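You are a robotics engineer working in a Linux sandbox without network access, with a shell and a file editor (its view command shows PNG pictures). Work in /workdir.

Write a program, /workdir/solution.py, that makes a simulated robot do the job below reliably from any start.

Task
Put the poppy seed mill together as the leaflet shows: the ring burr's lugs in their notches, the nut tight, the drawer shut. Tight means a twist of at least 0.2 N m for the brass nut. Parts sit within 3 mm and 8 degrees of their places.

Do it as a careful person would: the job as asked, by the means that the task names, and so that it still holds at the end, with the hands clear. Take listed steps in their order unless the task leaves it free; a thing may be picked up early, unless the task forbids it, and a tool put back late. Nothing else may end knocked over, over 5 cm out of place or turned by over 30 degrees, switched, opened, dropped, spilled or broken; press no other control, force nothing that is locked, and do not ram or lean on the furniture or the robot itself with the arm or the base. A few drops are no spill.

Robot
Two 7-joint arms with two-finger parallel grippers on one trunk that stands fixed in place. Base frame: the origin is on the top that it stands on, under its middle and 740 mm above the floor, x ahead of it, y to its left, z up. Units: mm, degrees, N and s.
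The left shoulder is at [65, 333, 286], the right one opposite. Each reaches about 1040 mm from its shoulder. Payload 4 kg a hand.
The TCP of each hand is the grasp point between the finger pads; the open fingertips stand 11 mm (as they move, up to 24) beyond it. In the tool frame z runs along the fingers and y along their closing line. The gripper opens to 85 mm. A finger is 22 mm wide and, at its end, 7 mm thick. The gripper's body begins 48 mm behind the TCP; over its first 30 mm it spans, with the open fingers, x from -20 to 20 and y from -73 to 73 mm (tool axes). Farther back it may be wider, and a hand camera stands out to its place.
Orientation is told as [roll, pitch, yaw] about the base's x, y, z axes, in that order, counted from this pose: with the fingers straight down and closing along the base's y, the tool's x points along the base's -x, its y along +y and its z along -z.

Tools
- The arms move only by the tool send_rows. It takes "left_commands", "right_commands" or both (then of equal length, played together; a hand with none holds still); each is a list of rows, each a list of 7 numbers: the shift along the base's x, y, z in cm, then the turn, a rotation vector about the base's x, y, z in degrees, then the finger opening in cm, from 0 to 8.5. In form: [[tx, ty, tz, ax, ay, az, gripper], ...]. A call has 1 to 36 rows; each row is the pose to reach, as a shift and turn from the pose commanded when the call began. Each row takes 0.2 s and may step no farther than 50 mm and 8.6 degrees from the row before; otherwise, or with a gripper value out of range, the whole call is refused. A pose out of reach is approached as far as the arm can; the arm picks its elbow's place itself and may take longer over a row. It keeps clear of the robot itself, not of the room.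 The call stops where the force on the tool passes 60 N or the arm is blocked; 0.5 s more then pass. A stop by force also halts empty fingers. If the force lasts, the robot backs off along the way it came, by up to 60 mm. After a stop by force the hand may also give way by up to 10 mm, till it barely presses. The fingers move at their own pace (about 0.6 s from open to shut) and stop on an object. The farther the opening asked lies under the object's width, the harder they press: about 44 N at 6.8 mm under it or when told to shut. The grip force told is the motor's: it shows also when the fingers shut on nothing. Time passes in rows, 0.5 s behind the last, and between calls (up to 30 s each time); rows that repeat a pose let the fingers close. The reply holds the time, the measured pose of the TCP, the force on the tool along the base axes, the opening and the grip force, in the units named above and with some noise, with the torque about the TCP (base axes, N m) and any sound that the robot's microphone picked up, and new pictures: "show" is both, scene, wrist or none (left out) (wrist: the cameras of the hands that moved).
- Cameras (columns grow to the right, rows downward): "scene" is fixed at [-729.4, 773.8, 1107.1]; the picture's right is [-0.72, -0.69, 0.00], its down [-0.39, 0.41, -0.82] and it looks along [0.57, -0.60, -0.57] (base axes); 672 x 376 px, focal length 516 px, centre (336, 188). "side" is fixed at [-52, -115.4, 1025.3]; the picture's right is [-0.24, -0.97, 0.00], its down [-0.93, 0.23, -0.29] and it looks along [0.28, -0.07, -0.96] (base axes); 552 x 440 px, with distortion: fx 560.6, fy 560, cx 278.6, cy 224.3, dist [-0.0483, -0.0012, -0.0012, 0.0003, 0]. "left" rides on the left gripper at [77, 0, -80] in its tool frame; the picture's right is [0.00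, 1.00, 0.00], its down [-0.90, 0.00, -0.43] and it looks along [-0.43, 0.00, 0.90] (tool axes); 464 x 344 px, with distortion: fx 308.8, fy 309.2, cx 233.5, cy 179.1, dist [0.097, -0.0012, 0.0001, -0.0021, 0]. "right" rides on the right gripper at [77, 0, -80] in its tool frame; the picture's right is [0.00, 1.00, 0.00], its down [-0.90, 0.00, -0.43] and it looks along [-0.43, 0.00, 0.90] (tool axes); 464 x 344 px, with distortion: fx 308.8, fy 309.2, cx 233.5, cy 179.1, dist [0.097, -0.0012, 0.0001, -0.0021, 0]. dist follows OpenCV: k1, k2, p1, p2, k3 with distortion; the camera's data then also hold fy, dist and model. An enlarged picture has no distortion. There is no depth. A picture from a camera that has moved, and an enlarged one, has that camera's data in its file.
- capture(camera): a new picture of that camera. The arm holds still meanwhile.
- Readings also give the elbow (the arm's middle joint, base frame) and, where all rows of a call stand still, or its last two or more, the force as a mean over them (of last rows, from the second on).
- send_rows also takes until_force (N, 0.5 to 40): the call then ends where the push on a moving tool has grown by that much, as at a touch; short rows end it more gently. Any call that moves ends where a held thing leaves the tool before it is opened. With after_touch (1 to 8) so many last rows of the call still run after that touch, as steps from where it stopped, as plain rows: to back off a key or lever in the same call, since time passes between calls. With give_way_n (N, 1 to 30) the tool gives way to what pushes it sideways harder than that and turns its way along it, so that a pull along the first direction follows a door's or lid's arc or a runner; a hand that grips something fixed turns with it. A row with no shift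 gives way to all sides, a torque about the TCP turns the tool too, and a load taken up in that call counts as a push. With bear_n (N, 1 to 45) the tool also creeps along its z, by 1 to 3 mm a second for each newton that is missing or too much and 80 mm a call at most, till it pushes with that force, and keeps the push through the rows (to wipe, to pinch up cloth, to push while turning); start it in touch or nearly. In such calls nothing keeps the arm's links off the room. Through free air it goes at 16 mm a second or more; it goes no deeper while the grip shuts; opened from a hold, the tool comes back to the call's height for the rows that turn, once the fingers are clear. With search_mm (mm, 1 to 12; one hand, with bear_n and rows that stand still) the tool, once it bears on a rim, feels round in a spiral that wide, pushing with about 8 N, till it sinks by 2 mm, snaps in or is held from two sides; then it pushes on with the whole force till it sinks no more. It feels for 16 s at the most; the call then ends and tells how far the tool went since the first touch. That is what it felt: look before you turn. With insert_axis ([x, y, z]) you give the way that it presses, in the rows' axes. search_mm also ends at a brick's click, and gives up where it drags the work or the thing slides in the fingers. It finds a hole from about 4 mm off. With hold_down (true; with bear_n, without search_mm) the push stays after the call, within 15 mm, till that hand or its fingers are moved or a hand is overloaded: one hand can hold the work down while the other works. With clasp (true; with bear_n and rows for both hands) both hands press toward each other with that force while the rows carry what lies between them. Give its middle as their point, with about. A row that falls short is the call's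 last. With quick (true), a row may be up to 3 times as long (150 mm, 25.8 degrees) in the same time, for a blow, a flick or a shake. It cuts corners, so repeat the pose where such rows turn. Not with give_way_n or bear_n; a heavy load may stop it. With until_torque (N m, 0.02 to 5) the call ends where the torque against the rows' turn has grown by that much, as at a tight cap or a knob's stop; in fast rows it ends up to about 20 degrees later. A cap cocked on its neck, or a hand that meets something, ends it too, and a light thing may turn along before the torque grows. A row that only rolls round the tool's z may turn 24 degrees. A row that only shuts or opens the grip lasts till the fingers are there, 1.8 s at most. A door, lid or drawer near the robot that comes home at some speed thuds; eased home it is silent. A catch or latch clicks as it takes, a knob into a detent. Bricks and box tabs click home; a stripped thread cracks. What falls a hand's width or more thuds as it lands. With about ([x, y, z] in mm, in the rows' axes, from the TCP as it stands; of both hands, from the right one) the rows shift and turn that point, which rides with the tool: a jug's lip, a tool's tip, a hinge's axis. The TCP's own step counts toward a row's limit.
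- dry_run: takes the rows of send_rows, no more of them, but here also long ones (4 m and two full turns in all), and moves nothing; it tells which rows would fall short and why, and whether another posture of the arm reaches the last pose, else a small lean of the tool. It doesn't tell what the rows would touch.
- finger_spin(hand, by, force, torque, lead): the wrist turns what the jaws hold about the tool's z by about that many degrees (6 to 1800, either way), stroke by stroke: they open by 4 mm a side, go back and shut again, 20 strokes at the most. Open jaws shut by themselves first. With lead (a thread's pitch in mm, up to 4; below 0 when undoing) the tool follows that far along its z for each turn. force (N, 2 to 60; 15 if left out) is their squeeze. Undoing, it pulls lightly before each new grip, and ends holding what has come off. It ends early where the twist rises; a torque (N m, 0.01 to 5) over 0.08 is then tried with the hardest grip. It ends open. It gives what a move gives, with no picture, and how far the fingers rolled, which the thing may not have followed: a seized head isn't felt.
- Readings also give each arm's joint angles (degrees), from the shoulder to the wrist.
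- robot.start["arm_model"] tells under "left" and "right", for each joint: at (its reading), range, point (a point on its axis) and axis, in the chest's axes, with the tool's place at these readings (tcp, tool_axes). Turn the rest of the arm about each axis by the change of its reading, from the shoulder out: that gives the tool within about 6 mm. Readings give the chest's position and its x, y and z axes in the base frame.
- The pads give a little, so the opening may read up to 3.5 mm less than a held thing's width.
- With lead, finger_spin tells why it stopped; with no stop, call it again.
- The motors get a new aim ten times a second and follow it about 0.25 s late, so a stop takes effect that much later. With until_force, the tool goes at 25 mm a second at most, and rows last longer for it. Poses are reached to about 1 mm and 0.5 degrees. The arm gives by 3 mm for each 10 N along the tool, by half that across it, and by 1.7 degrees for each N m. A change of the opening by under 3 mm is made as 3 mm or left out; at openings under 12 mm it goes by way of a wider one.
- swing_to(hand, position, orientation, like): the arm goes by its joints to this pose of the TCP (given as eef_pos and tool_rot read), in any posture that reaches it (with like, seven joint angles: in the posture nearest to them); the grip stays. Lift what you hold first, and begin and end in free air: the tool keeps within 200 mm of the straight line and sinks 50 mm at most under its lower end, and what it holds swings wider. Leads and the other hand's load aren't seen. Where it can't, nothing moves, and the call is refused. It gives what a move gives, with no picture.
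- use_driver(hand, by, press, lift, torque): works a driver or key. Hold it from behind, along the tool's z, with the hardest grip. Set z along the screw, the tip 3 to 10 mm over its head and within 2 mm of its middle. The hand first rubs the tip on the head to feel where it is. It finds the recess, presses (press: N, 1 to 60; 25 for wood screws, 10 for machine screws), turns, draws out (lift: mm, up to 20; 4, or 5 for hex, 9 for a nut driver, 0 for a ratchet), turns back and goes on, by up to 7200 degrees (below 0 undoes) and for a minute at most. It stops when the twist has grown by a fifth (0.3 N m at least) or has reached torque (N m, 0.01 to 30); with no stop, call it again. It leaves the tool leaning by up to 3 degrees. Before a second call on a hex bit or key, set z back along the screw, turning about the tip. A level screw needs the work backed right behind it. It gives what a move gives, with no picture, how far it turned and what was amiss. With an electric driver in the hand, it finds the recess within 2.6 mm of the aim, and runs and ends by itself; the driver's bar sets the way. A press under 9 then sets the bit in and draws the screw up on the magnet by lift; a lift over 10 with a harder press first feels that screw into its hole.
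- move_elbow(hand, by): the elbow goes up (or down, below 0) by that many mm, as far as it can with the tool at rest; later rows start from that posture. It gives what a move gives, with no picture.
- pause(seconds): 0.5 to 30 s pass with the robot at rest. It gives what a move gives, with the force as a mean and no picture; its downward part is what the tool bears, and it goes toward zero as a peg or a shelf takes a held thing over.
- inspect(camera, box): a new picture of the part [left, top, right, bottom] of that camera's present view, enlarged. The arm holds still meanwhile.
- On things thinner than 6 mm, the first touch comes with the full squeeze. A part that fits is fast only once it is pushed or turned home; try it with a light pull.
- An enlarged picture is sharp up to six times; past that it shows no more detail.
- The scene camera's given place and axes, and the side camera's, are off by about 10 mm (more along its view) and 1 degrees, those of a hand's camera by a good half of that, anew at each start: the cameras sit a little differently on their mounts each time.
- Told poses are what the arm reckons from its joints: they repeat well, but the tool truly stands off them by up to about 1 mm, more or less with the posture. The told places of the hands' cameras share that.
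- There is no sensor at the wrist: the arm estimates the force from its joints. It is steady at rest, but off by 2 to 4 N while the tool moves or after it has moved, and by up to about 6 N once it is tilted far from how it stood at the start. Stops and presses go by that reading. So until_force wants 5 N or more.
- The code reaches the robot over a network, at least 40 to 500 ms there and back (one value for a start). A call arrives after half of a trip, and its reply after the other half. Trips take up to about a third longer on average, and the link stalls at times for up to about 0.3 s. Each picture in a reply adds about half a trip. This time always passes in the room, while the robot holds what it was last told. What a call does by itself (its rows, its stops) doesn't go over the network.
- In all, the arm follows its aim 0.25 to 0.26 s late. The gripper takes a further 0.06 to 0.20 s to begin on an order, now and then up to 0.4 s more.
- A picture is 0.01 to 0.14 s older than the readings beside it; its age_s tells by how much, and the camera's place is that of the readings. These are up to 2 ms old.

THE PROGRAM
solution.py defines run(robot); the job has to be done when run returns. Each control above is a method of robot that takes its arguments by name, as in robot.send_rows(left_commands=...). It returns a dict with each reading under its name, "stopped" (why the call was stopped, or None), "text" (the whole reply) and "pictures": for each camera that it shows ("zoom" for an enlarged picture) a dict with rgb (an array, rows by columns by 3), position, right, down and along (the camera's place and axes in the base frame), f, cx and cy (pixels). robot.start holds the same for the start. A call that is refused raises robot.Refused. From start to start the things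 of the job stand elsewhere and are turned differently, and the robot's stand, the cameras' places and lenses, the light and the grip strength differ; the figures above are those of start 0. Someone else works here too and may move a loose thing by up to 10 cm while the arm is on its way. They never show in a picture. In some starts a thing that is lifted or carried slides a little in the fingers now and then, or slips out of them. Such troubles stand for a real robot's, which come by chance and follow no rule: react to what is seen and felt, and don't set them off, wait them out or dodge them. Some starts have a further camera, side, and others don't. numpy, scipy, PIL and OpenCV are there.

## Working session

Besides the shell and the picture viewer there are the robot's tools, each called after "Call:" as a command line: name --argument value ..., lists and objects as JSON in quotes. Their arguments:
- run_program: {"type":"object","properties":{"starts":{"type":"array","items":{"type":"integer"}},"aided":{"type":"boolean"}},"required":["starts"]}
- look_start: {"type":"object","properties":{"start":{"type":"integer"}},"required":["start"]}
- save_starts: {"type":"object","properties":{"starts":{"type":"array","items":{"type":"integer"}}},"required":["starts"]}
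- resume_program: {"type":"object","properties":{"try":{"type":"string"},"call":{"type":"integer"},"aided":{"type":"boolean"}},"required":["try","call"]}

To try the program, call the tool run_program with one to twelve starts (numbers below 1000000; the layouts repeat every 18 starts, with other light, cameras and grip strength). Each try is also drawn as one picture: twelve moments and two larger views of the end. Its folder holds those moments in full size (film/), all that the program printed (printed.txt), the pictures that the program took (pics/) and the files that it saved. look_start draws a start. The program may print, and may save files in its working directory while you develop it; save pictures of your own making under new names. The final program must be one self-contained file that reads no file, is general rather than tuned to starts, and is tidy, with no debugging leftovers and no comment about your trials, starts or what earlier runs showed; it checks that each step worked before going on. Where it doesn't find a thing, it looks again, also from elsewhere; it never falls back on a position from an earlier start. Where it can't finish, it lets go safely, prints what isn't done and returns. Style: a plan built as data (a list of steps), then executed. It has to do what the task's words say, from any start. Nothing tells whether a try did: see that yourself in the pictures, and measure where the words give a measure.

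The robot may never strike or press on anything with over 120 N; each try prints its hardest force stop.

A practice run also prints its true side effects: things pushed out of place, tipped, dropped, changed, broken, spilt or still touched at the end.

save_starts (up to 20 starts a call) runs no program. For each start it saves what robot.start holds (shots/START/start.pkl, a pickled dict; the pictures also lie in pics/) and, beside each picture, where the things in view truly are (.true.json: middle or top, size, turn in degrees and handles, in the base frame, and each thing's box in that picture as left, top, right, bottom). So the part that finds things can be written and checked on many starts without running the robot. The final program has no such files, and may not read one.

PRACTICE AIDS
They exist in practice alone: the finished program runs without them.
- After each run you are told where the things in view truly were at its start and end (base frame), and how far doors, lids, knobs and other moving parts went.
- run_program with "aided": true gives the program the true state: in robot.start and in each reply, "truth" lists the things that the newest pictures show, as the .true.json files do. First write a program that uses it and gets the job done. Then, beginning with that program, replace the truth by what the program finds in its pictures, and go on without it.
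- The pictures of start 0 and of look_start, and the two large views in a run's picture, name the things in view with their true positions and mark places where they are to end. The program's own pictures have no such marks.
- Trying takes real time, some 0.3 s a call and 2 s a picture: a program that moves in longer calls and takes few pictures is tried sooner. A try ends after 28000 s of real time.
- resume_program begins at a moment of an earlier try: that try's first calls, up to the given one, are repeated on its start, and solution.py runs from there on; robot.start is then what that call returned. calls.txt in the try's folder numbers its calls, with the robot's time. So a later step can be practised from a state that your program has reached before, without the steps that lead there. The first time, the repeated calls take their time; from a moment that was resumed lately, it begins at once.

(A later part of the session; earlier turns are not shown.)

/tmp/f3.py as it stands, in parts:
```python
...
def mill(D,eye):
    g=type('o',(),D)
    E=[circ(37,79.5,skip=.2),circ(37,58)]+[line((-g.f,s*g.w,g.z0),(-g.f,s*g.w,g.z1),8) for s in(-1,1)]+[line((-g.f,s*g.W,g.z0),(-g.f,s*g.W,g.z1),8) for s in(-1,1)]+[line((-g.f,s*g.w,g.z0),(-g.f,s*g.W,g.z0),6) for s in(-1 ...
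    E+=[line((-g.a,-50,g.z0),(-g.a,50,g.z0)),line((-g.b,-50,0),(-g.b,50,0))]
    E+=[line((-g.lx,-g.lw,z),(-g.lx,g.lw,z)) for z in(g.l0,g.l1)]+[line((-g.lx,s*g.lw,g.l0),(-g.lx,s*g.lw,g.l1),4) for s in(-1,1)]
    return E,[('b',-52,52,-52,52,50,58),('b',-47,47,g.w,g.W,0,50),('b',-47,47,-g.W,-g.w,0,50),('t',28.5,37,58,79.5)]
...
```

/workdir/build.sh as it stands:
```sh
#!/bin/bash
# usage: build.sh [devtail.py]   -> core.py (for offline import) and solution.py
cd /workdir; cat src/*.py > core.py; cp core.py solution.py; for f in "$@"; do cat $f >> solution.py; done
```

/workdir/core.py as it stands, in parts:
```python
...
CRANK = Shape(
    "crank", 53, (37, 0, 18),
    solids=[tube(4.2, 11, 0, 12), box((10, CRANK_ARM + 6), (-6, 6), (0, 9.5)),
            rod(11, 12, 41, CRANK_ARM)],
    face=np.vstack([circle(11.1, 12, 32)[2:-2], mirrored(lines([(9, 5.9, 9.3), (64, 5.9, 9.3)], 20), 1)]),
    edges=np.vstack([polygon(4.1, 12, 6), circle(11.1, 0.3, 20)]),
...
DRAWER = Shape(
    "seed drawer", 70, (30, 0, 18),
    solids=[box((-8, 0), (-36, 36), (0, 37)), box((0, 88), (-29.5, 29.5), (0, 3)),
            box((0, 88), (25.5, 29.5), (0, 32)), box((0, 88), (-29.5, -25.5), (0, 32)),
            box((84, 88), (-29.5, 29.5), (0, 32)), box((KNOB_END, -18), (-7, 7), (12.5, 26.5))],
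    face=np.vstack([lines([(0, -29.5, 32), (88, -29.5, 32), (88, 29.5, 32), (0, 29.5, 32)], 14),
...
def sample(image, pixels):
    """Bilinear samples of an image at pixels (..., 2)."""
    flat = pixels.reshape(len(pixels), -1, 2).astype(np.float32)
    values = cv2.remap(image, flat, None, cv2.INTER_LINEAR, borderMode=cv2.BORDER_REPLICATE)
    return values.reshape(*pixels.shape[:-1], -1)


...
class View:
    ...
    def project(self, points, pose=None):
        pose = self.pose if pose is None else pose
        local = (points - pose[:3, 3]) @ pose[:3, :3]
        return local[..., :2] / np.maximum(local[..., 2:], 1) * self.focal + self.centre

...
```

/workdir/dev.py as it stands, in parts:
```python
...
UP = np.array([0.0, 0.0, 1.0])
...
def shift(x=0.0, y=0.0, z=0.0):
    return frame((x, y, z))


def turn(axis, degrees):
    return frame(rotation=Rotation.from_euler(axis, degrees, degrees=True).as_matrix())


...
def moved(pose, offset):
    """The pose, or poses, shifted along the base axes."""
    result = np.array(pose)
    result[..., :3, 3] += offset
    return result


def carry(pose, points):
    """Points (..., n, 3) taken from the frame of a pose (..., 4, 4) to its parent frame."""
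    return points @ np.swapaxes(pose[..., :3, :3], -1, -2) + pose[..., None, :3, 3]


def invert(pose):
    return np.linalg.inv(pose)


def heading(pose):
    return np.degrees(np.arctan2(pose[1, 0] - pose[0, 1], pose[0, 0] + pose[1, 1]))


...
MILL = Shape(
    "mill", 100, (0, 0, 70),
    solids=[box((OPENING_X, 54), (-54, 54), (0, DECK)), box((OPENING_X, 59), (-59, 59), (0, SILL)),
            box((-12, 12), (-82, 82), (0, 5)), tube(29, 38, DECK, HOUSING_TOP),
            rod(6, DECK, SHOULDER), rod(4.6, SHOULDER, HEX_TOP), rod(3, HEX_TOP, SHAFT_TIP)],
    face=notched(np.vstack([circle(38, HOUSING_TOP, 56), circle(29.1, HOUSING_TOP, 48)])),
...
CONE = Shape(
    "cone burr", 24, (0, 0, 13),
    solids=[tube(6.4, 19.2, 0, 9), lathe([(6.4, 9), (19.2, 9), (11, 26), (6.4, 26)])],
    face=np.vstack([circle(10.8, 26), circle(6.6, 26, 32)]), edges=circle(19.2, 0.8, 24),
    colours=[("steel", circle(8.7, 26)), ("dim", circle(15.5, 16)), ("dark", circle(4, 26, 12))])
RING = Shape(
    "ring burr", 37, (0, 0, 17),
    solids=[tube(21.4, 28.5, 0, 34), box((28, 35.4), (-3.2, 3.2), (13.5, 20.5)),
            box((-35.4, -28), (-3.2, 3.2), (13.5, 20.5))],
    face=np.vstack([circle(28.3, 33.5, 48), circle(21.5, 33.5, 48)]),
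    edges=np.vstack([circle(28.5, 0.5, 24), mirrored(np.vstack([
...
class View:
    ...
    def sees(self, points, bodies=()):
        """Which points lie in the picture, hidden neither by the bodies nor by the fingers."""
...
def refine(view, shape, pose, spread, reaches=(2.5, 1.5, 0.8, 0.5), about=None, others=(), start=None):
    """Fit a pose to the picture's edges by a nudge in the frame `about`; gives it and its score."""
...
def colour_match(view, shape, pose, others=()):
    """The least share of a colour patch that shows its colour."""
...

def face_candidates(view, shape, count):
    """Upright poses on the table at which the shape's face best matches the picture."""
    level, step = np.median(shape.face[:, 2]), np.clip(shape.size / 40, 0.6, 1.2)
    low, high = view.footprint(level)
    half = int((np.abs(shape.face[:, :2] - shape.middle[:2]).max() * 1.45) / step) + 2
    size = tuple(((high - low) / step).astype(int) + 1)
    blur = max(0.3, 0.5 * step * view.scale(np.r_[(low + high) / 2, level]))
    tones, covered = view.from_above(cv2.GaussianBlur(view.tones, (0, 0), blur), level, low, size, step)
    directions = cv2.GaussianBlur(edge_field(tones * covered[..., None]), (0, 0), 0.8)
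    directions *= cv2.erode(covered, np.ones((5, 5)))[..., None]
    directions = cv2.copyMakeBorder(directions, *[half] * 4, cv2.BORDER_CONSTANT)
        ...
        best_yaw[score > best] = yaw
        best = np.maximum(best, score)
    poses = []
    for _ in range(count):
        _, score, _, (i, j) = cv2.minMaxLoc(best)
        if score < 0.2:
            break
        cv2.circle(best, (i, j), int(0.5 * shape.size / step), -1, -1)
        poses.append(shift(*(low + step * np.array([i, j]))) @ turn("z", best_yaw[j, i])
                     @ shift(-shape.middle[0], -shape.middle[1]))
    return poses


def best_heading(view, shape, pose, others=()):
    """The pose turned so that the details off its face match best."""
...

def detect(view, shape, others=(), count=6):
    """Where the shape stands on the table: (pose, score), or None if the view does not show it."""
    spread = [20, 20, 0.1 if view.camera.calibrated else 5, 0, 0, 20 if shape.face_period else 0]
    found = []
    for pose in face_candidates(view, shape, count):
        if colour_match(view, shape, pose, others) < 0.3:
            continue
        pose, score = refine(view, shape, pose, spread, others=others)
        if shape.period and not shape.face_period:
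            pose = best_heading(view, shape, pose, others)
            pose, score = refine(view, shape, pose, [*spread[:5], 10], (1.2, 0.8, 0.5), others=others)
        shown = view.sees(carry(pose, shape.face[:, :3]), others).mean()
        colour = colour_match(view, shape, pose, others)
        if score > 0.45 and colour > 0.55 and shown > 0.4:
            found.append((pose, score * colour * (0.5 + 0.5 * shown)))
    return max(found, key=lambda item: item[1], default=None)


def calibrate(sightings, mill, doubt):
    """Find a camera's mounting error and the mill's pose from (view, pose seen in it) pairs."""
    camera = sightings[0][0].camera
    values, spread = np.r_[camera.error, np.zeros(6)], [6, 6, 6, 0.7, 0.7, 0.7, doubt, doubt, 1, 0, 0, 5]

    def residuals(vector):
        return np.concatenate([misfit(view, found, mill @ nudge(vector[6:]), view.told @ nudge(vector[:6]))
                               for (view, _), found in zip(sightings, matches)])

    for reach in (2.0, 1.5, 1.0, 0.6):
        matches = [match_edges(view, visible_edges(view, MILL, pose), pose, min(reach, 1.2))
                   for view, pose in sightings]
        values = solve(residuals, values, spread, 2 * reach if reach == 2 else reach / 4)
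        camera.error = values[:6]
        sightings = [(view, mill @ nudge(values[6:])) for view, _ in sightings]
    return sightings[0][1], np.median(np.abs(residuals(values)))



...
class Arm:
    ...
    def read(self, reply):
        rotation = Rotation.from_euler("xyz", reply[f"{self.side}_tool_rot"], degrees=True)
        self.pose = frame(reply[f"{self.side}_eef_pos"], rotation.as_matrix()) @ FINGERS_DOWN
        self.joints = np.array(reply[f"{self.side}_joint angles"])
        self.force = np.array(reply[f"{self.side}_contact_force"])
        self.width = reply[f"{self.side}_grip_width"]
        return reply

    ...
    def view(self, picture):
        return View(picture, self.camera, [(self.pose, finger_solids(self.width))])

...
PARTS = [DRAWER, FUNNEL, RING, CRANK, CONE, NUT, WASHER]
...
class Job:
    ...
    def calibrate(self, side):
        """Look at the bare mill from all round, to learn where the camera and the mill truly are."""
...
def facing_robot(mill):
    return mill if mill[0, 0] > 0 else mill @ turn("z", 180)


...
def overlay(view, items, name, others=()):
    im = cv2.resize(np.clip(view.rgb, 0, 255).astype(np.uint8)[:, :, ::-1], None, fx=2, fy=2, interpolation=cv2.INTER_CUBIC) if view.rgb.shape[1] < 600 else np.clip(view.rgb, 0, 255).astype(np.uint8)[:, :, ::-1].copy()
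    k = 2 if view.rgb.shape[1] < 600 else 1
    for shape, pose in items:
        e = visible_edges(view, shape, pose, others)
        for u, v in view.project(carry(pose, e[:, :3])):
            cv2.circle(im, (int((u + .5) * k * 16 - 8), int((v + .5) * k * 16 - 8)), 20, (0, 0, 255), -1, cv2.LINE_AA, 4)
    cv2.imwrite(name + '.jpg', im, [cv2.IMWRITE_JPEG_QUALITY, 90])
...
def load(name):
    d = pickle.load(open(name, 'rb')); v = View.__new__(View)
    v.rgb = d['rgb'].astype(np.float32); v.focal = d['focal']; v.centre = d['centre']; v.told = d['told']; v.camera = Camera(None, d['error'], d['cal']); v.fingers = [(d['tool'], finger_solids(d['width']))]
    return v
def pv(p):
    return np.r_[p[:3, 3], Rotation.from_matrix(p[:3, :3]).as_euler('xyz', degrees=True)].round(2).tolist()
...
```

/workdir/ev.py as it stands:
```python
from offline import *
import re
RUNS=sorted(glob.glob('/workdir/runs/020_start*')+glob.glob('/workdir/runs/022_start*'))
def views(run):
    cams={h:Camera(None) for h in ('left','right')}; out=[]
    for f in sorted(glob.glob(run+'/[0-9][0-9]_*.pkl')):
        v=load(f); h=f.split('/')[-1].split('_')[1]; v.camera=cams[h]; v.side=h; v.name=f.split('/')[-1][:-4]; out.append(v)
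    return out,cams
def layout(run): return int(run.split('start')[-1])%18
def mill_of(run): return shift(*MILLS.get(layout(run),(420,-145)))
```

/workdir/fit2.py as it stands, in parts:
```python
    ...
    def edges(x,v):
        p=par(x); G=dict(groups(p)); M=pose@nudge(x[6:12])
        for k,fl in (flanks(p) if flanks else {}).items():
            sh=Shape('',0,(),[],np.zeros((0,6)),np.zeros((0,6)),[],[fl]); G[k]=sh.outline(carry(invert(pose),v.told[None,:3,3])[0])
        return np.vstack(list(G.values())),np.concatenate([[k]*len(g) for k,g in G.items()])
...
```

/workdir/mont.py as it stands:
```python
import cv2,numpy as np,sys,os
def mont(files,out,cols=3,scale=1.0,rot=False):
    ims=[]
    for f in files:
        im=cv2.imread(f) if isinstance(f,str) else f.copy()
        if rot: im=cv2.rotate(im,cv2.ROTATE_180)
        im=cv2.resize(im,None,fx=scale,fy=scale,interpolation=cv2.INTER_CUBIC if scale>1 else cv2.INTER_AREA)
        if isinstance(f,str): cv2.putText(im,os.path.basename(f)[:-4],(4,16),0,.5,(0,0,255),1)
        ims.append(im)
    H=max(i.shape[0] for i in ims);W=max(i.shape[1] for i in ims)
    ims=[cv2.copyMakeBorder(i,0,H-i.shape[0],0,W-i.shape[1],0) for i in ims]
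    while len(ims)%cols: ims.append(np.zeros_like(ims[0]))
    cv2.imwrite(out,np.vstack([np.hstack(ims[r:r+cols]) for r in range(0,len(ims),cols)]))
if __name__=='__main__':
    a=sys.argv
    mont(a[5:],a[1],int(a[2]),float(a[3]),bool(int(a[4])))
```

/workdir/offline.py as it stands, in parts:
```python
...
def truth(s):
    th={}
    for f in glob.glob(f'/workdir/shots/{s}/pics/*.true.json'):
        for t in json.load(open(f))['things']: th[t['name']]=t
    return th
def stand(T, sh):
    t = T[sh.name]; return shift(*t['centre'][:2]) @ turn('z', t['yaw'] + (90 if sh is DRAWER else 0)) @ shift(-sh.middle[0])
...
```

```bash
cd /workdir && wc -l src/*.py && python3 - <<'E'
s=open('src/c_vision.py').read()
old=s[s.index('def detect('):s.index('        shown = view.sees(carry(pose, shape.face')]
new='''def detect(view, shape, others=(), count=6):
    """Where the shape stands on the table: (pose, score), or None if the view does not show it."""
    spread = [20, 20, 0.1 if view.camera.calibrated else 15, 0, 0, 10 if shape.period else 0]
    face, found = replace(shape, edges=shape.edges[:0], flanks=[]), []
    for pose in face_candidates(view, shape, count):
        if colour_match(view, shape, pose, others) < 0.3:
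            continue
        pose, _ = refine(view, face, pose, [*spread[:5], 10 if shape.face_period else 0], others=others)
        if shape.period and not shape.face_period:
            pose = best_heading(view, shape, pose, others)
        pose, score = refine(view, shape, pose, spread, (1.8, 1.2, 0.8, 0.5), others=others)
'''
s=s.replace(old,new)
s=s.replace('''    camera = sightings[0][0].camera
''','''    camera, mill = sightings[0][0].camera, moved(mill, -mill[2, 3] * UP)
''')
open('src/c_vision.py','w').write(s)
E
./build.sh dev_util.py && cp solution.py dev.py
cat > /tmp/e2.py <<'E'
import sys; sys.path.insert(0,'/workdir')
from ev import *
out={}
for run in RUNS[int(sys.argv[1])::2]:
    V,cams=views(run); M=mill_of(run); first=None
    for h in ('right','left'):
        S=[]; sc=[]
        for v in V:
            if 'round' in v.name or v.side!=h: continue
            f=detect(v,MILL); sc.append(f[1] if f else 0)
            if f: S.append((v,facing_robot(f[0])))
        if len(S)<3: continue
        m,mis=calibrate(S,S[0][1] if first is None else first,10 if first is None else 1); first=m
        print(run[-8:],h[0],np.array(sc),np.array(pv(invert(M)@m))[[0,1,2,5]],cams[h].error,round(mis,3)); out[run,h]=cams[h].error
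pickle.dump(out,open(f'/tmp/cal{sys.argv[1]}.pkl','wb'))
E
export OMP_NUM_THREADS=1; python3 /tmp/e2.py 0 > /tmp/o0 & python3 /tmp/e2.py 1 > /tmp/o1; wait; cat /tmp/o0 /tmp/o1
```

```text
  145 src/a_geometry.py
  123 src/b_shapes.py
  317 src/c_vision.py
  152 src/d_arm.py
   73 src/e_world.py
  146 src/f_planner.py
   96 src/g_job.py
   17 src/h_plan.py
 1069 total
0_start0 r [0.85 0.92 0.85 0.79 0.95] [ 0.41 -0.72 -0.6  -0.  ] [-0.6  -4.74 -6.56 -0.11 -0.15 -0.16] 0.175
0_start0 l [0.78 0.93 0.88 0.86 0.88] [-0.32 -0.56 -1.06 -0.13] [ 0.76 -1.64 -6.67  0.15  0.53 -0.52] 0.172
0_start6 r [0.82 0.9  0.7  0.75 0.9 ] [-0.24  0.14 -0.94  0.01] [ 0.   -2.2   8.62 -0.73  0.37  0.  ] 0.14
0_start6 l [0.85 0.83 0.85] [ 0.23 -0.73 -0.86 -0.08] [ 2.85  3.29 -0.6  -0.06 -0.53  0.37] 0.143
2_start2 r [0.76 0.8  0.83 0.82 0.81] [ 0.26 -0.13  0.22 -0.67] [ 2.1  -1.   -1.07 -0.54 -0.36  0.56] 0.174
2_start2 l [0.83 0.87 0.88 0.77 0.84] [-0.13 -0.31  0.24  0.34] [ 2.53 -5.83  0.81 -0.34  0.6  -0.37] 0.21
_start29 r [0.84 0.81 0.88 0.83 0.81] [-0.13 -0.62  0.36 -0.04] [ 0.41 -0.36  2.9   0.1   0.56 -0.43] 0.159
_start29 l [0.83 0.8  0.91 0.75 0.82] [ 0.48  0.57 -0.37  0.45] [-2.42 -0.79 -3.45  0.03  0.01 -0.41] 0.216
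2_start4 r [0.81 0.88 0.69 0.81 0.85] [ 0.31  0.34 -0.9   0.17] [-2.16  0.26  4.76  0.01  0.05 -0.26] 0.188
2_start4 l [0.82 0.79 0.88 0.76 0.73] [-0.62  0.17 -0.28 -0.14] [-6.36  4.5  -7.56  0.06  0.43  0.16] 0.143
2_start8 r [0.85 0.87 0.87 0.84 0.86] [-0.74 -1.16  0.04 -0.06] [ 0.51  1.25 -4.77  0.08 -0.35  0.7 ] 0.227
2_start8 l [0.79 0.83 0.83 0.77 0.84] [ 0.56  0.18 -0.05  0.21] [-3.2   3.88 -1.   -0.4  -0.1  -0.28] 0.173
_start11 r [0.79 0.9  0.51 0.77 0.92] [-0.01  0.77 -0.19 -0.46] [ 1.57 -6.33  7.41  0.27 -0.77 -0.12] 0.149
_start11 l [0.86 0.85 0.78] [ 1.03  0.2  -1.66  0.19] [ 1.37 -1.34 -2.38  0.24  0.4   0.16] 0.182
2_start1 l [0.78 0.8  0.85 0.74 0.78] [-0.64 -0.83  0.38 -0.2 ] [-3.26  4.32  7.25  0.01 -0.5   0.57] 0.148
_start24 r [0.83 0.8  0.86 0.82 0.83] [-0.5   0.74 -2.7   0.18] [-4.28  0.18 -5.1   0.19 -0.02  0.2 ] 0.189
2_start3 r [0.75 0.79 0.75 0.79 0.78] [ 0.14 -0.67 -1.35  0.16] [-6.36 -4.26  6.03  0.2   0.46 -0.86] 0.221
2_start3 l [0.77 0.78 0.87 0.79 0.73] [-0.78  0.05 -0.11 -0.18] [-1.94  0.58  6.79 -0.28 -0.11  0.31] 0.172
2_start5 r [0.83 0.85 0.87 0.82 0.86] [-1.41  0.38  0.35  0.  ] [ 2.43 -1.19  1.84  0.11 -0.71  0.3 ] 0.179
2_start5 l [0.81 0.81 0.86 0.74 0.72] [-0.88 -0.15  0.3  -0.33] [ 3.78 -0.82 -4.13  0.57 -0.09  0.32] 0.22
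2_start9 r [0.78 0.83 0.76 0.79 0.8 ] [-0.41 -0.54  0.04 -0.08] [-0.19 -1.42 -6.12 -0.2   0.11 -0.19] 0.184
2_start9 l [0.79 0.87 0.   0.79 0.85] [ 0.81  0.99  0.29 -0.4 ] [ 2.55  5.06 13.09 -0.06 -0.34  0.2 ] 0.156
```

```bash
cd /workdir && cat > /tmp/e3.py <<'E'
import sys; sys.path.insert(0,'/workdir')
from ev import *
from mont import mont
fs=[]
for run,h in (('/workdir/runs/022_start1','right'),('/workdir/runs/022_start24','left')):
    V,cams=views(run); M=mill_of(run)
    for v in [v for v in V if 'round' not in v.name and v.side==h][:3]:
        c=[p for p in face_candidates(v,MILL,6) if np.linalg.norm((p-M)[:2,3])<25][0]
        face=replace(MILL,edges=MILL.edges[:0],flanks=[]); p,s=refine(v,face,c,[20,20,15,0,0,0]); print(pv(c),pv(p),s)
        overlay(v,[(MILL,p)],'/tmp/'+h+v.name); fs.append('/tmp/'+h+v.name+'.jpg')
mont(fs,'v/a.png',3,.5)
E
python3 /tmp/e3.py
```

```text
[411.55, -153.66, 0.0, 0.0, 0.0, 0.0] [410.76, -155.19, 2.25, 0.0, 0.0, 0.0] 0.5364800341026404
[425.38, -153.51, 0.0, 0.0, 0.0, 0.0] [425.21, -153.34, 0.34, 0.0, 0.0, 0.0] 0.6062441700209408
[428.92, -142.28, 0.0, 0.0, 0.0, 0.0] [427.64, -142.67, -0.56, 0.0, 0.0, 0.0] 0.5259567837827507
[419.39, -349.55, 0.0, 0.0, 0.0, 0.0] [420.52, -349.91, -1.55, 0.0, 0.0, 0.0] 0.5258435142335987
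[415.55, -350.35, 0.0, 0.0, 0.0, 0.0] [418.01, -350.09, -5.12, 0.0, 0.0, 0.0] 0.5798477628991178
[428.89, -335.84, 0.0, 0.0, 0.0, 0.0] [428.81, -335.92, -3.77, 0.0, 0.0, 0.0] 0.6181891057071239
```

View /workdir/v/a.png

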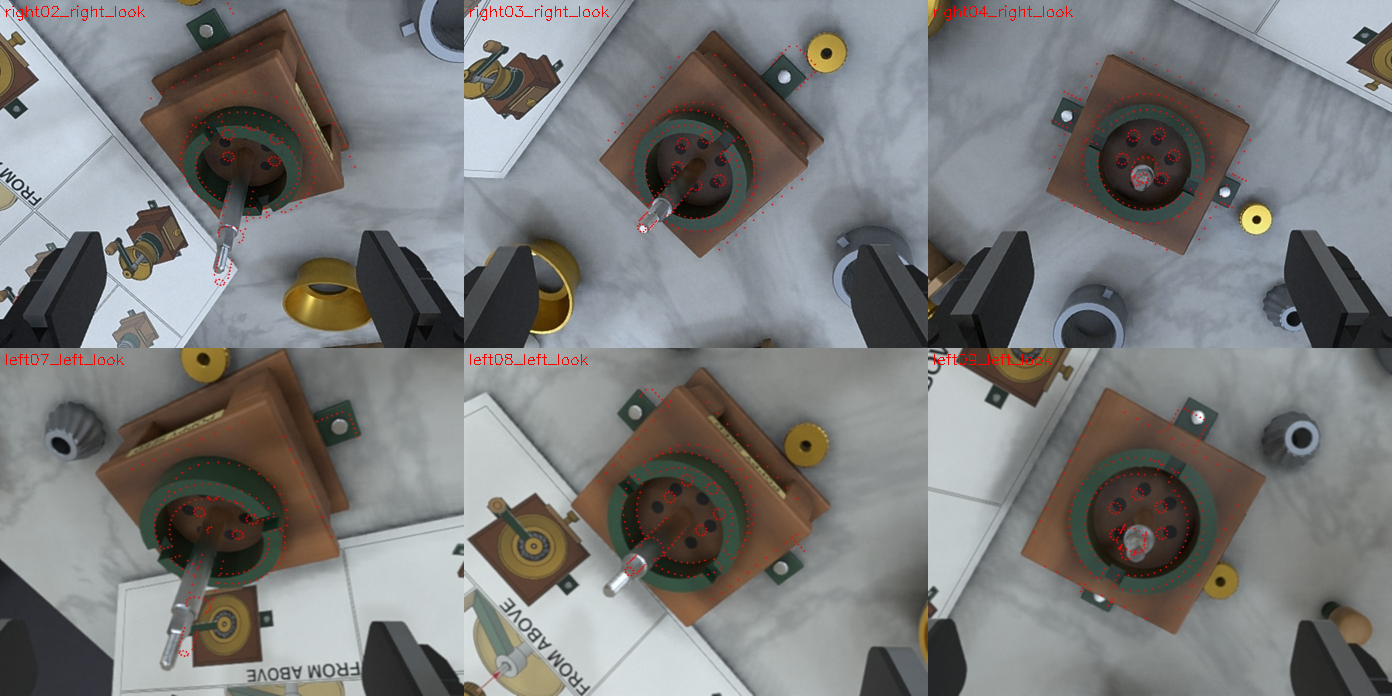

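```bash
cd /workdir && python3 - <<'E'
s=open('src/c_vision.py').read()
s=s.replace('''def face_candidates(view, shape, count):
    """Upright poses on the table at which the shape's face best matches the picture."""
    level, step = np.median(shape.face[:, 2]), np.clip''','''def face_candidates(view, shape, z, count):
    """Scores and upright poses on the level z at which the shape's face best matches the picture."""
    level, step = z + np.median(shape.face[:, 2]), np.clip''')
s=s.replace('''        poses.append(shift(*(low + step * np.array([i, j]))) @ turn("z", best_yaw[j, i])
                     @ shift(-shape.middle[0], -shape.middle[1]))
''','''        poses.append((score, shift(*(low + step * np.array([i, j])), z) @ turn("z", best_yaw[j, i])
                      @ shift(-shape.middle[0], -shape.middle[1])))
''')
s=s.replace('''    for pose in face_candidates(view, shape, count):
        if colour_match(view, shape, pose, others) < 0.3:
            continue
''','''    levels = [0] if view.camera.calibrated else range(-30, 31, 6)
    candidates = [item for z in levels for item in face_candidates(view, shape, z, count)
                  if colour_match(view, shape, item[1], others) > 0.3]
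    for _, pose in sorted(candidates, key=lambda item: -item[0])[:count]:
''')
s=s.replace('[6, 6, 6, 0.7, 0.7, 0.7, doubt','[6, 6, 12, 0.7, 0.7, 0.7, doubt')
open('src/c_vision.py','w').write(s)
E
./build.sh dev_util.py && cp solution.py dev.py
export OMP_NUM_THREADS=1; time (python3 /tmp/e2.py 0 > /tmp/o0 & python3 /tmp/e2.py 1 > /tmp/o1; wait); cat /tmp/o0 /tmp/o1
```

```text
0_start0 r [0.85 0.92 0.85 0.79 0.95] [ 0.42 -0.72 -0.59 -0.01] [-0.61 -4.71 -6.58 -0.1  -0.14 -0.16] 0.183
0_start0 l [0.78 0.93 0.88 0.86 0.88] [-0.32 -0.57 -1.06 -0.13] [ 0.77 -1.63 -6.68  0.15  0.52 -0.52] 0.173
0_start6 r [0.82 0.9  0.7  0.75 0.9 ] [-0.24  0.14 -0.94  0.01] [ 0.   -2.21  8.63 -0.73  0.37 -0.  ] 0.14
0_start6 l [0.85 0.83 0.85] [ 0.23 -0.74 -0.86 -0.08] [ 2.85  3.3  -0.6  -0.06 -0.53  0.37] 0.143
2_start2 r [0.76 0.8  0.83 0.82 0.81] [ 0.26 -0.13  0.24 -0.68] [ 2.12 -0.99 -1.09 -0.54 -0.37  0.56] 0.175
2_start2 l [0.83 0.87 0.88 0.77 0.84] [-0.13 -0.31  0.22  0.34] [ 2.52 -5.84  0.83 -0.34  0.6  -0.37] 0.209
_start29 r [0.84 0.81 0.88 0.83 0.81] [-0.11 -0.62  0.3  -0.04] [ 0.41 -0.39  2.95  0.1   0.56 -0.43] 0.159
_start29 l [0.83 0.8  0.91 0.75 0.82] [ 0.47  0.6  -0.32  0.44] [-2.41 -0.76 -3.51  0.03  0.01 -0.41] 0.214
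2_start4 r [0.81 0.88 0.69 0.81 0.85] [ 0.32  0.34 -0.92  0.17] [-2.17  0.25  4.78  0.01  0.05 -0.26] 0.187
2_start4 l [0.82 0.79 0.88 0.76 0.73] [-0.64  0.21 -0.14 -0.14] [-6.37  4.56 -7.7   0.06  0.43  0.15] 0.146
2_start8 r [0.85 0.87 0.87 0.84 0.86] [-0.77 -1.16  0.13 -0.07] [ 0.56  1.31 -4.86  0.08 -0.36  0.71] 0.227
2_start8 l [0.79 0.83 0.83 0.77 0.84] [ 0.56  0.19 -0.03  0.2 ] [-3.19  3.89 -1.02 -0.41 -0.1  -0.27] 0.172
_start11 r [0.79 0.9  0.8  0.77 0.92] [-0.01  0.75 -0.22 -0.54] [ 1.56 -6.4   7.47  0.26 -0.76 -0.03] 0.152
_start11 l [0.86 0.85 0.78] [ 1.03  0.21 -1.65  0.19] [ 1.37 -1.33 -2.38  0.24  0.4   0.16] 0.181
2_start1 r [0.82 0.82 0.87 0.75 0.83] [-0.39  0.22 -0.05 -0.25] [ -0.33   2.82 -19.45  -0.71   0.2    0.44] 0.151
2_start1 l [0.78 0.8  0.85 0.74 0.78] [-0.65 -0.82  0.43 -0.2 ] [-3.25  4.34  7.21  0.   -0.5   0.58] 0.149
_start24 r [0.83 0.8  0.86 0.82 0.83] [-0.5   0.74 -2.69  0.18] [-4.28  0.18 -5.11  0.19 -0.02  0.21] 0.189
_start24 l [0.84 0.83 0.85 0.77 0.87] [-1.22  0.26  0.14 -0.26] [ 8.49 -0.9  13.73  0.04 -0.1   0.05] 0.244
2_start3 r [0.75 0.79 0.75 0.79 0.78] [ 0.15 -0.66 -1.38  0.14] [-6.36 -4.27  6.07  0.2   0.47 -0.85] 0.221
2_start3 l [0.77 0.78 0.87 0.79 0.73] [-0.76  0.02 -0.23 -0.18] [-1.93  0.52  6.92 -0.28 -0.12  0.31] 0.171
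2_start5 r [0.83 0.85 0.87 0.82 0.86] [-1.4   0.38  0.32  0.  ] [ 2.42 -1.21  1.88  0.11 -0.71  0.3 ] 0.179
2_start5 l [0.81 0.81 0.86 0.74 0.72] [-0.89 -0.14  0.37 -0.33] [ 3.76 -0.78 -4.2   0.57 -0.09  0.31] 0.218
2_start9 r [0.78 0.83 0.76 0.79 0.8 ] [-0.44 -0.56  0.16 -0.08] [-0.18 -1.37 -6.24 -0.2   0.11 -0.19] 0.181
2_start9 l [0.79 0.87 0.88 0.79 0.85] [0.69 0.91 0.24 0.04] [ 1.36  4.86 13.2  -0.11 -0.08 -0.16] 0.217
real	2m4.918s
user	4m5.032s
sys	0m0.543s
```

```bash
cd /workdir && sed -i 's/doubt, doubt, 1, 0, 0, 5\]/doubt, doubt, 0, 0, 0, 5]/' src/c_vision.py && ./build.sh dev_util.py && cp solution.py dev.py
export OMP_NUM_THREADS=1; (python3 /tmp/e2.py 0 > /tmp/o0 & python3 /tmp/e2.py 1 > /tmp/o1; wait); cat /tmp/o0 /tmp/o1 | cut -c1-11,38-
cat >> ev.py <<'E'
def calibrated_views(run):
    cal={**pickle.load(open('/tmp/cal0.pkl','rb')),**pickle.load(open('/tmp/cal1.pkl','rb'))}
    V,cams=views(run)
    for h in cams: cams[h].error=cal[run,h]; cams[h].calibrated=True
    return V
E
cat > /tmp/e4.py <<'E'
import sys; sys.path.insert(0,'/workdir')
from ev import *
for run in RUNS[int(sys.argv[1])::2]:
    V=[v for v in calibrated_views(run) if 'round' in v.name]; T=truth(layout(run)); others=[(mill_of(run),MILL.solids)]; row=[]; t0=time.time()
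    for sh in PARTS:
        true=stand(T,sh); txt=[]; F=[]
        for v in V:
            f=detect(v,sh,others); vis=v.sees(carry(true,sh.face[:,:3]),others).mean()
            if f:
                F.append(f); e=np.linalg.norm((carry(f[0],np.array([sh.middle]))-carry(true,np.array([sh.middle])))[0,:2]); dy=(heading(invert(true)@f[0])+sh.period/2)%sh.period-sh.period/2 if sh.period else 0
                txt.append('%.2f'%f[1]+('' if e<2 and abs(dy)<3 else '(BAD %.0f %.0f)'%(e,dy)))
            else: txt.append('-' if vis<.8 else 'MISS')
        if F: others.append((max(F,key=lambda f:f[1])[0],sh.solids))
        row.append(sh.name.split()[-1 if sh not in (CONE,RING) else 0][:4]+' '+','.join(txt))
    print(run[-8:],' | '.join(row),'%.0fs'%(time.time()-t0))
E
(python3 /tmp/e4.py 0 > /tmp/o0 & python3 /tmp/e4.py 1 > /tmp/o1; wait); cat /tmp/o0 /tmp/o1
```

```text
0_start0 r  [ 0.43 -0.69  0.   -0.07] [-0.4  -3.93 -7.1   0.03 -0.19 -0.09] 0.199
0_start0 l  [-0.32 -0.43  0.   -0.13] [ 0.94 -0.02 -7.98  0.44  0.48 -0.53] 0.233
0_start6 r  [-0.21  0.18  0.   -0.03] [ 0.07 -0.93  7.89 -0.5   0.36  0.04] 0.188
0_start6 l .48  0.   -0.03] [ 2.99  4.52 -1.64  0.14 -0.56  0.31] 0.181
2_start2 r  [ 0.33 -0.09  0.   -0.68] [ 2.13 -1.11 -0.86 -0.54 -0.37  0.56] 0.174
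2_start2 l  [-0.08 -0.37  0.    0.34] [ 2.52 -5.93  1.05 -0.33  0.6  -0.37] 0.209
_start29 r  [-0.02 -0.65  0.   -0.04] [ 0.43 -0.53  3.24  0.1   0.55 -0.43] 0.161
_start29 l  [0.39 0.77 0.   0.45] [-2.41 -0.6  -3.84  0.03  0.01 -0.42] 0.214
2_start4 r  [0.18 0.24 0.   0.1 ] [-2.08  0.75  3.88  0.04  0.03 -0.19] 0.202
2_start4 l  [-0.67  0.25  0.   -0.12] [-6.42  4.63 -7.82  0.06  0.44  0.14] 0.142
2_start8 r  [-0.73 -1.15  0.   -0.06] [ 0.55  1.25 -4.73  0.08 -0.36  0.7 ] 0.229
2_start8 l  [0.55 0.2  0.   0.2 ] [-3.2   3.9  -1.05 -0.41 -0.1  -0.28] 0.171
_start11 r  [ 0.01  0.76  0.   -0.49] [ 1.58 -6.05  7.3   0.32 -0.77 -0.08] 0.153
_start11 l   0.   0.06] [ 1.11 -0.14 -4.21  0.33  0.42  0.23] 0.274
2_start1 r  [-0.4   0.21  0.   -0.26] [ -0.32   2.84 -19.5   -0.71   0.2    0.45] 0.151
2_start1 l  [-0.56 -0.93  0.   -0.21] [-3.26  4.14  7.62  0.   -0.5   0.58] 0.148
_start24 r  [-1.11  0.74  0.    0.08] [-4.03  0.86 -7.54  0.13 -0.09  0.28] 0.262
_start24 l  [-1.2   0.22  0.   -0.25] [ 8.48 -0.97 13.86  0.04 -0.1   0.05] 0.247
2_start3 r  [-0.15 -0.8   0.    0.17] [-6.14 -4.04  4.74  0.14  0.42 -0.84] 0.244
2_start3 l  [-0.79  0.08  0.   -0.18] [-1.93  0.64  6.7  -0.28 -0.12  0.31] 0.17
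2_start5 r  [-1.31  0.43  0.   -0.  ] [ 2.43 -1.36  2.17  0.11 -0.71  0.3 ] 0.178
2_start5 l  [-0.82 -0.23  0.   -0.33] [ 3.77 -0.94 -3.84  0.57 -0.09  0.31] 0.221
2_start9 r  [-0.4  -0.53  0.   -0.08] [-0.19 -1.45 -6.08 -0.2   0.12 -0.19] 0.182
2_start9 l  [0.74 0.85 0.   0.04] [ 1.35  4.75 13.43 -0.11 -0.08 -0.16] 0.218
0_start0 draw 0.92,- | funn 0.99,- | ring 0.82,0.58(BAD 1 75) | cran 0.93(BAD 2 -2),MISS | cone 0.78,0.94 | nut 0.98,0.96 | wash 0.90,0.98 18s
0_start6 draw -,MISS | funn 0.99,0.99 | ring -,0.86 | cran 0.94,MISS | cone -,0.94 | nut 0.88,0.97 | wash -,0.94 15s
2_start2 draw 0.91(BAD 2 1),- | funn 0.99,- | ring 0.66,- | cran MISS,0.54(BAD 159 139) | cone 0.97,0.80(BAD 3 0) | nut 0.97,0.91(BAD 5 0) | wash 0.94,0.97 17s
_start29 draw 0.72(BAD 4 0),0.93 | funn 0.98(BAD 2 0),0.99 | ring -,0.93 | cran -,0.93(BAD 3 -0) | cone -,0.96 | nut -,0.98 | wash -,- 17s
2_start4 draw 0.93(BAD 2 -0),- | funn 0.99,- | ring 0.82,0.79 | cran -,- | cone -,0.95 | nut 0.97,0.97 | wash 0.91,0.95 14s
2_start8 draw -,- | funn 0.98,- | ring -,0.83(BAD 3 -1) | cran 0.96,0.92 | cone 0.84,0.91(BAD 3 0) | nut 0.88,0.98(BAD 2 0) | wash 0.89,0.96(BAD 3 0) 15s
_start11 draw 0.81,0.92(BAD 3 -1) | funn 0.98,0.99 | ring -,0.92(BAD 4 -0) | cran -,0.93 | cone -,0.96 | nut -,0.98 | wash -,- 16s
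2_start1 draw 0.90(BAD 3 0),- | funn 0.97(BAD 3 0),- | ring 0.83(BAD 3 -0),0.82 | cran 0.89(BAD 3 -1),- | cone 0.74(BAD 5 0),0.89 | nut 0.85(BAD 4 0),0.95 | wash -,0.98 21s
_start24 draw -,MISS | funn 0.99,0.99(BAD 2 0) | ring -,0.85 | cran 0.94(BAD 4 -0),MISS | cone -,0.94 | nut 0.91(BAD 3 0),0.97(BAD 2 0) | wash -,0.93 18s
2_start3 draw 0.88,- | funn 0.98,- | ring 0.58(BAD 2 -0),0.59 | cran -,MISS | cone -,0.89 | nut 0.95,0.94 | wash -,0.93 15s
2_start5 draw 0.90(BAD 3 -1),- | funn 0.99,- | ring 0.88(BAD 3 -0),0.83(BAD 3 -1) | cran 0.86(BAD 2 -0),MISS | cone 0.89(BAD 4 0),0.97(BAD 2 0) | nut 0.77(BAD 4 0),0.82(BAD 2 0) | wash 0.66(BAD 4 0),0.71(BAD 2 0) 14s
2_start9 draw 0.91,0.91 | funn 0.98(BAD 2 0),- | ring 0.87(BAD 3 0),0.75 | cran 0.93,0.94 | cone -,0.95 | nut 0.96,- | wash 0.92(BAD 2 0),0.97 16s
```

```bash
cd /workdir && cat > /tmp/e5.py <<'E'
import sys; sys.path.insert(0,'/workdir')
from ev import *
from mont import mont
fs=[]
for run,k,sh in (('020_start0',1,CRANK),('020_start6',1,CRANK),('020_start6',1,DRAWER),('022_start2',0,CRANK),('022_start2',1,CRANK),('022_start3',1,CRANK),('022_start5',1,CRANK),('022_start24',1,DRAWER)):
    run='/workdir/runs/'+run; v=[v for v in calibrated_views(run) if 'round' in v.name][k]; T=truth(layout(run)); others=[(mill_of(run),MILL.solids)]; true=stand(T,sh)
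    C=face_candidates(v,sh,0,10); print(run[-8:],sh.name,[(round(s,2),round(np.linalg.norm((p-true)[:2,3])),round(colour_match(v,sh,p,others),1)) for s,p in C])
    p,s=refine(v,sh,true,[20,20,.1,0,0,10],(4,2.5,1.5,.8,.5)); print('   true',round(s,2),round(colour_match(v,sh,p,others),2))
    for c,patch in sh.colours: print('     ',c,np.median(sample(v.hues,v.project(carry(p,patch[:,:3]))),0))
    overlay(v,[(sh,p)],'/tmp/x%d'%len(fs)); fs.append('/tmp/x%d.jpg'%len(fs))
mont([fs[i] for i in (0,1,3,4)],'v/a.png',2,.8)
E
python3 /tmp/e5.py
```

```text
0_start0 crank [(0.9, 72, np.float64(0.0)), (0.7, 254, np.float64(0.0)), (0.69, 166, np.float64(0.0)), (0.68, 156, 0.0), (0.66, 302, np.float64(0.2)), (0.61, 396, np.float64(0.0)), (0.6, 167, np.float64(0.0)), (0.59, 355, np.float64(0.0)), (0.57, 125, np.float64(0.0)), (0.56, 346, np.float64(0.0))]
   true 0.91 1.0
      green [-0.21  0.09  4.35]
      steel [-0.02 -0.04  5.11]
      wood [0.2  0.26 4.83]
0_start6 crank [(0.92, 71, np.float64(0.0)), (0.67, 133, np.float64(0.0)), (0.66, 254, np.float64(0.0)), (0.64, 252, np.float64(0.3)), (0.62, 189, np.float64(0.0)), (0.58, 247, 0.0), (0.57, 160, np.float64(0.0)), (0.57, 133, np.float64(0.0)), (0.56, 144, np.float64(0.4)), (0.55, 277, np.float64(0.0))]
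   true 0.92 1.0
      green [-0.22  0.1   4.41]
      steel [-0.01 -0.03  5.23]
      wood [0.21 0.28 4.78]
0_start6 seed drawer [(0.89, 88, np.float64(0.0)), (0.55, 300, np.float64(0.0)), (0.53, 343, np.float64(0.0)), (0.51, 7, np.float64(0.2)), (0.5, 373, np.float64(0.0)), (0.48, 333, np.float64(0.0)), (0.48, 269, np.float64(0.0)), (0.47, 296, np.float64(0.0)), (0.43, 253, np.float64(0.0)), (0.42, 259, np.float64(0.9))]
   true 0.91 1.0
      wood [0.18 0.23 4.95]
      brass [0.2  0.75 4.75]
2_start2 crank [(0.75, 669, np.float64(0.0)), (0.72, 234, np.float64(0.0)), (0.72, 652, np.float64(0.0)), (0.71, 66, np.float64(0.0)), (0.67, 566, np.float64(0.0)), (0.66, 459, np.float64(0.0)), (0.66, 560, np.float64(0.0)), (0.65, 218, np.float64(0.0)), (0.65, 565, np.float64(0.0)), (0.63, 660, np.float64(0.0))]
   true 0.86 1.0
      green [-0.23  0.14  4.45]
      steel [0.02 0.02 5.15]
      wood [0.21 0.3  4.98]
2_start2 crank [(0.8, 75, np.float64(0.0)), (0.65, 255, np.float64(0.0)), (0.61, 397, 0.0), (0.6, 131, np.float64(0.0)), (0.6, 229, np.float64(1.0)), (0.59, 449, np.float64(1.0)), (0.56, 103, np.float64(0.0)), (0.56, 252, np.float64(0.0)), (0.54, 159, np.float64(0.0)), (0.54, 153, 0.0)]
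   true 0.85 1.0
      green [-0.26  0.14  4.39]
      steel [0.01 0.01 5.04]
      wood [0.2  0.27 4.99]
2_start3 crank [(0.77, 70, np.float64(0.0)), (0.68, 254, np.float64(0.0)), (0.61, 225, np.float64(0.0)), (0.57, 184, np.float64(0.0)), (0.55, 178, np.float64(0.0)), (0.54, 495, 0.0), (0.52, 330, np.float64(0.0)), (0.52, 385, np.float64(0.0)), (0.52, 180, 0.0), (0.51, 184, np.float64(0.0))]
   true 0.76 1.0
      green [-0.22  0.1   4.26]
      steel [-0.01 -0.03  4.98]
      wood [0.2  0.27 4.73]
2_start5 crank [(0.92, 68, np.float64(0.0)), (0.76, 133, np.float64(0.0)), (0.7, 132, np.float64(0.0)), (0.67, 85, np.float64(0.0)), (0.65, 211, np.float64(0.0)), (0.65, 211, np.float64(0.0)), (0.63, 84, np.float64(0.0)), (0.62, 228, np.float64(0.0)), (0.6, 107, 0.0), (0.56, 368, np.float64(0.0))]
   true 0.89 1.0
      green [-0.28  0.15  4.43]
      steel [0.02 0.03 5.04]
      wood [0.21 0.29 5.01]
_start24 seed drawer [(0.89, 86, np.float64(0.0)), (0.56, 296, np.float64(0.0)), (0.52, 341, np.float64(0.0)), (0.51, 9, np.float64(0.1)), (0.47, 277, np.float64(0.0)), (0.47, 375, np.float64(0.0)), (0.47, 326, np.float64(0.0)), (0.46, 233, np.float64(0.0)), (0.45, 197, np.float64(0.0)), (0.43, 384, np.float64(0.0))]
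   true 0.89 1.0
      wood [0.18 0.23 4.77]
      brass [0.19 0.74 4.59]
```

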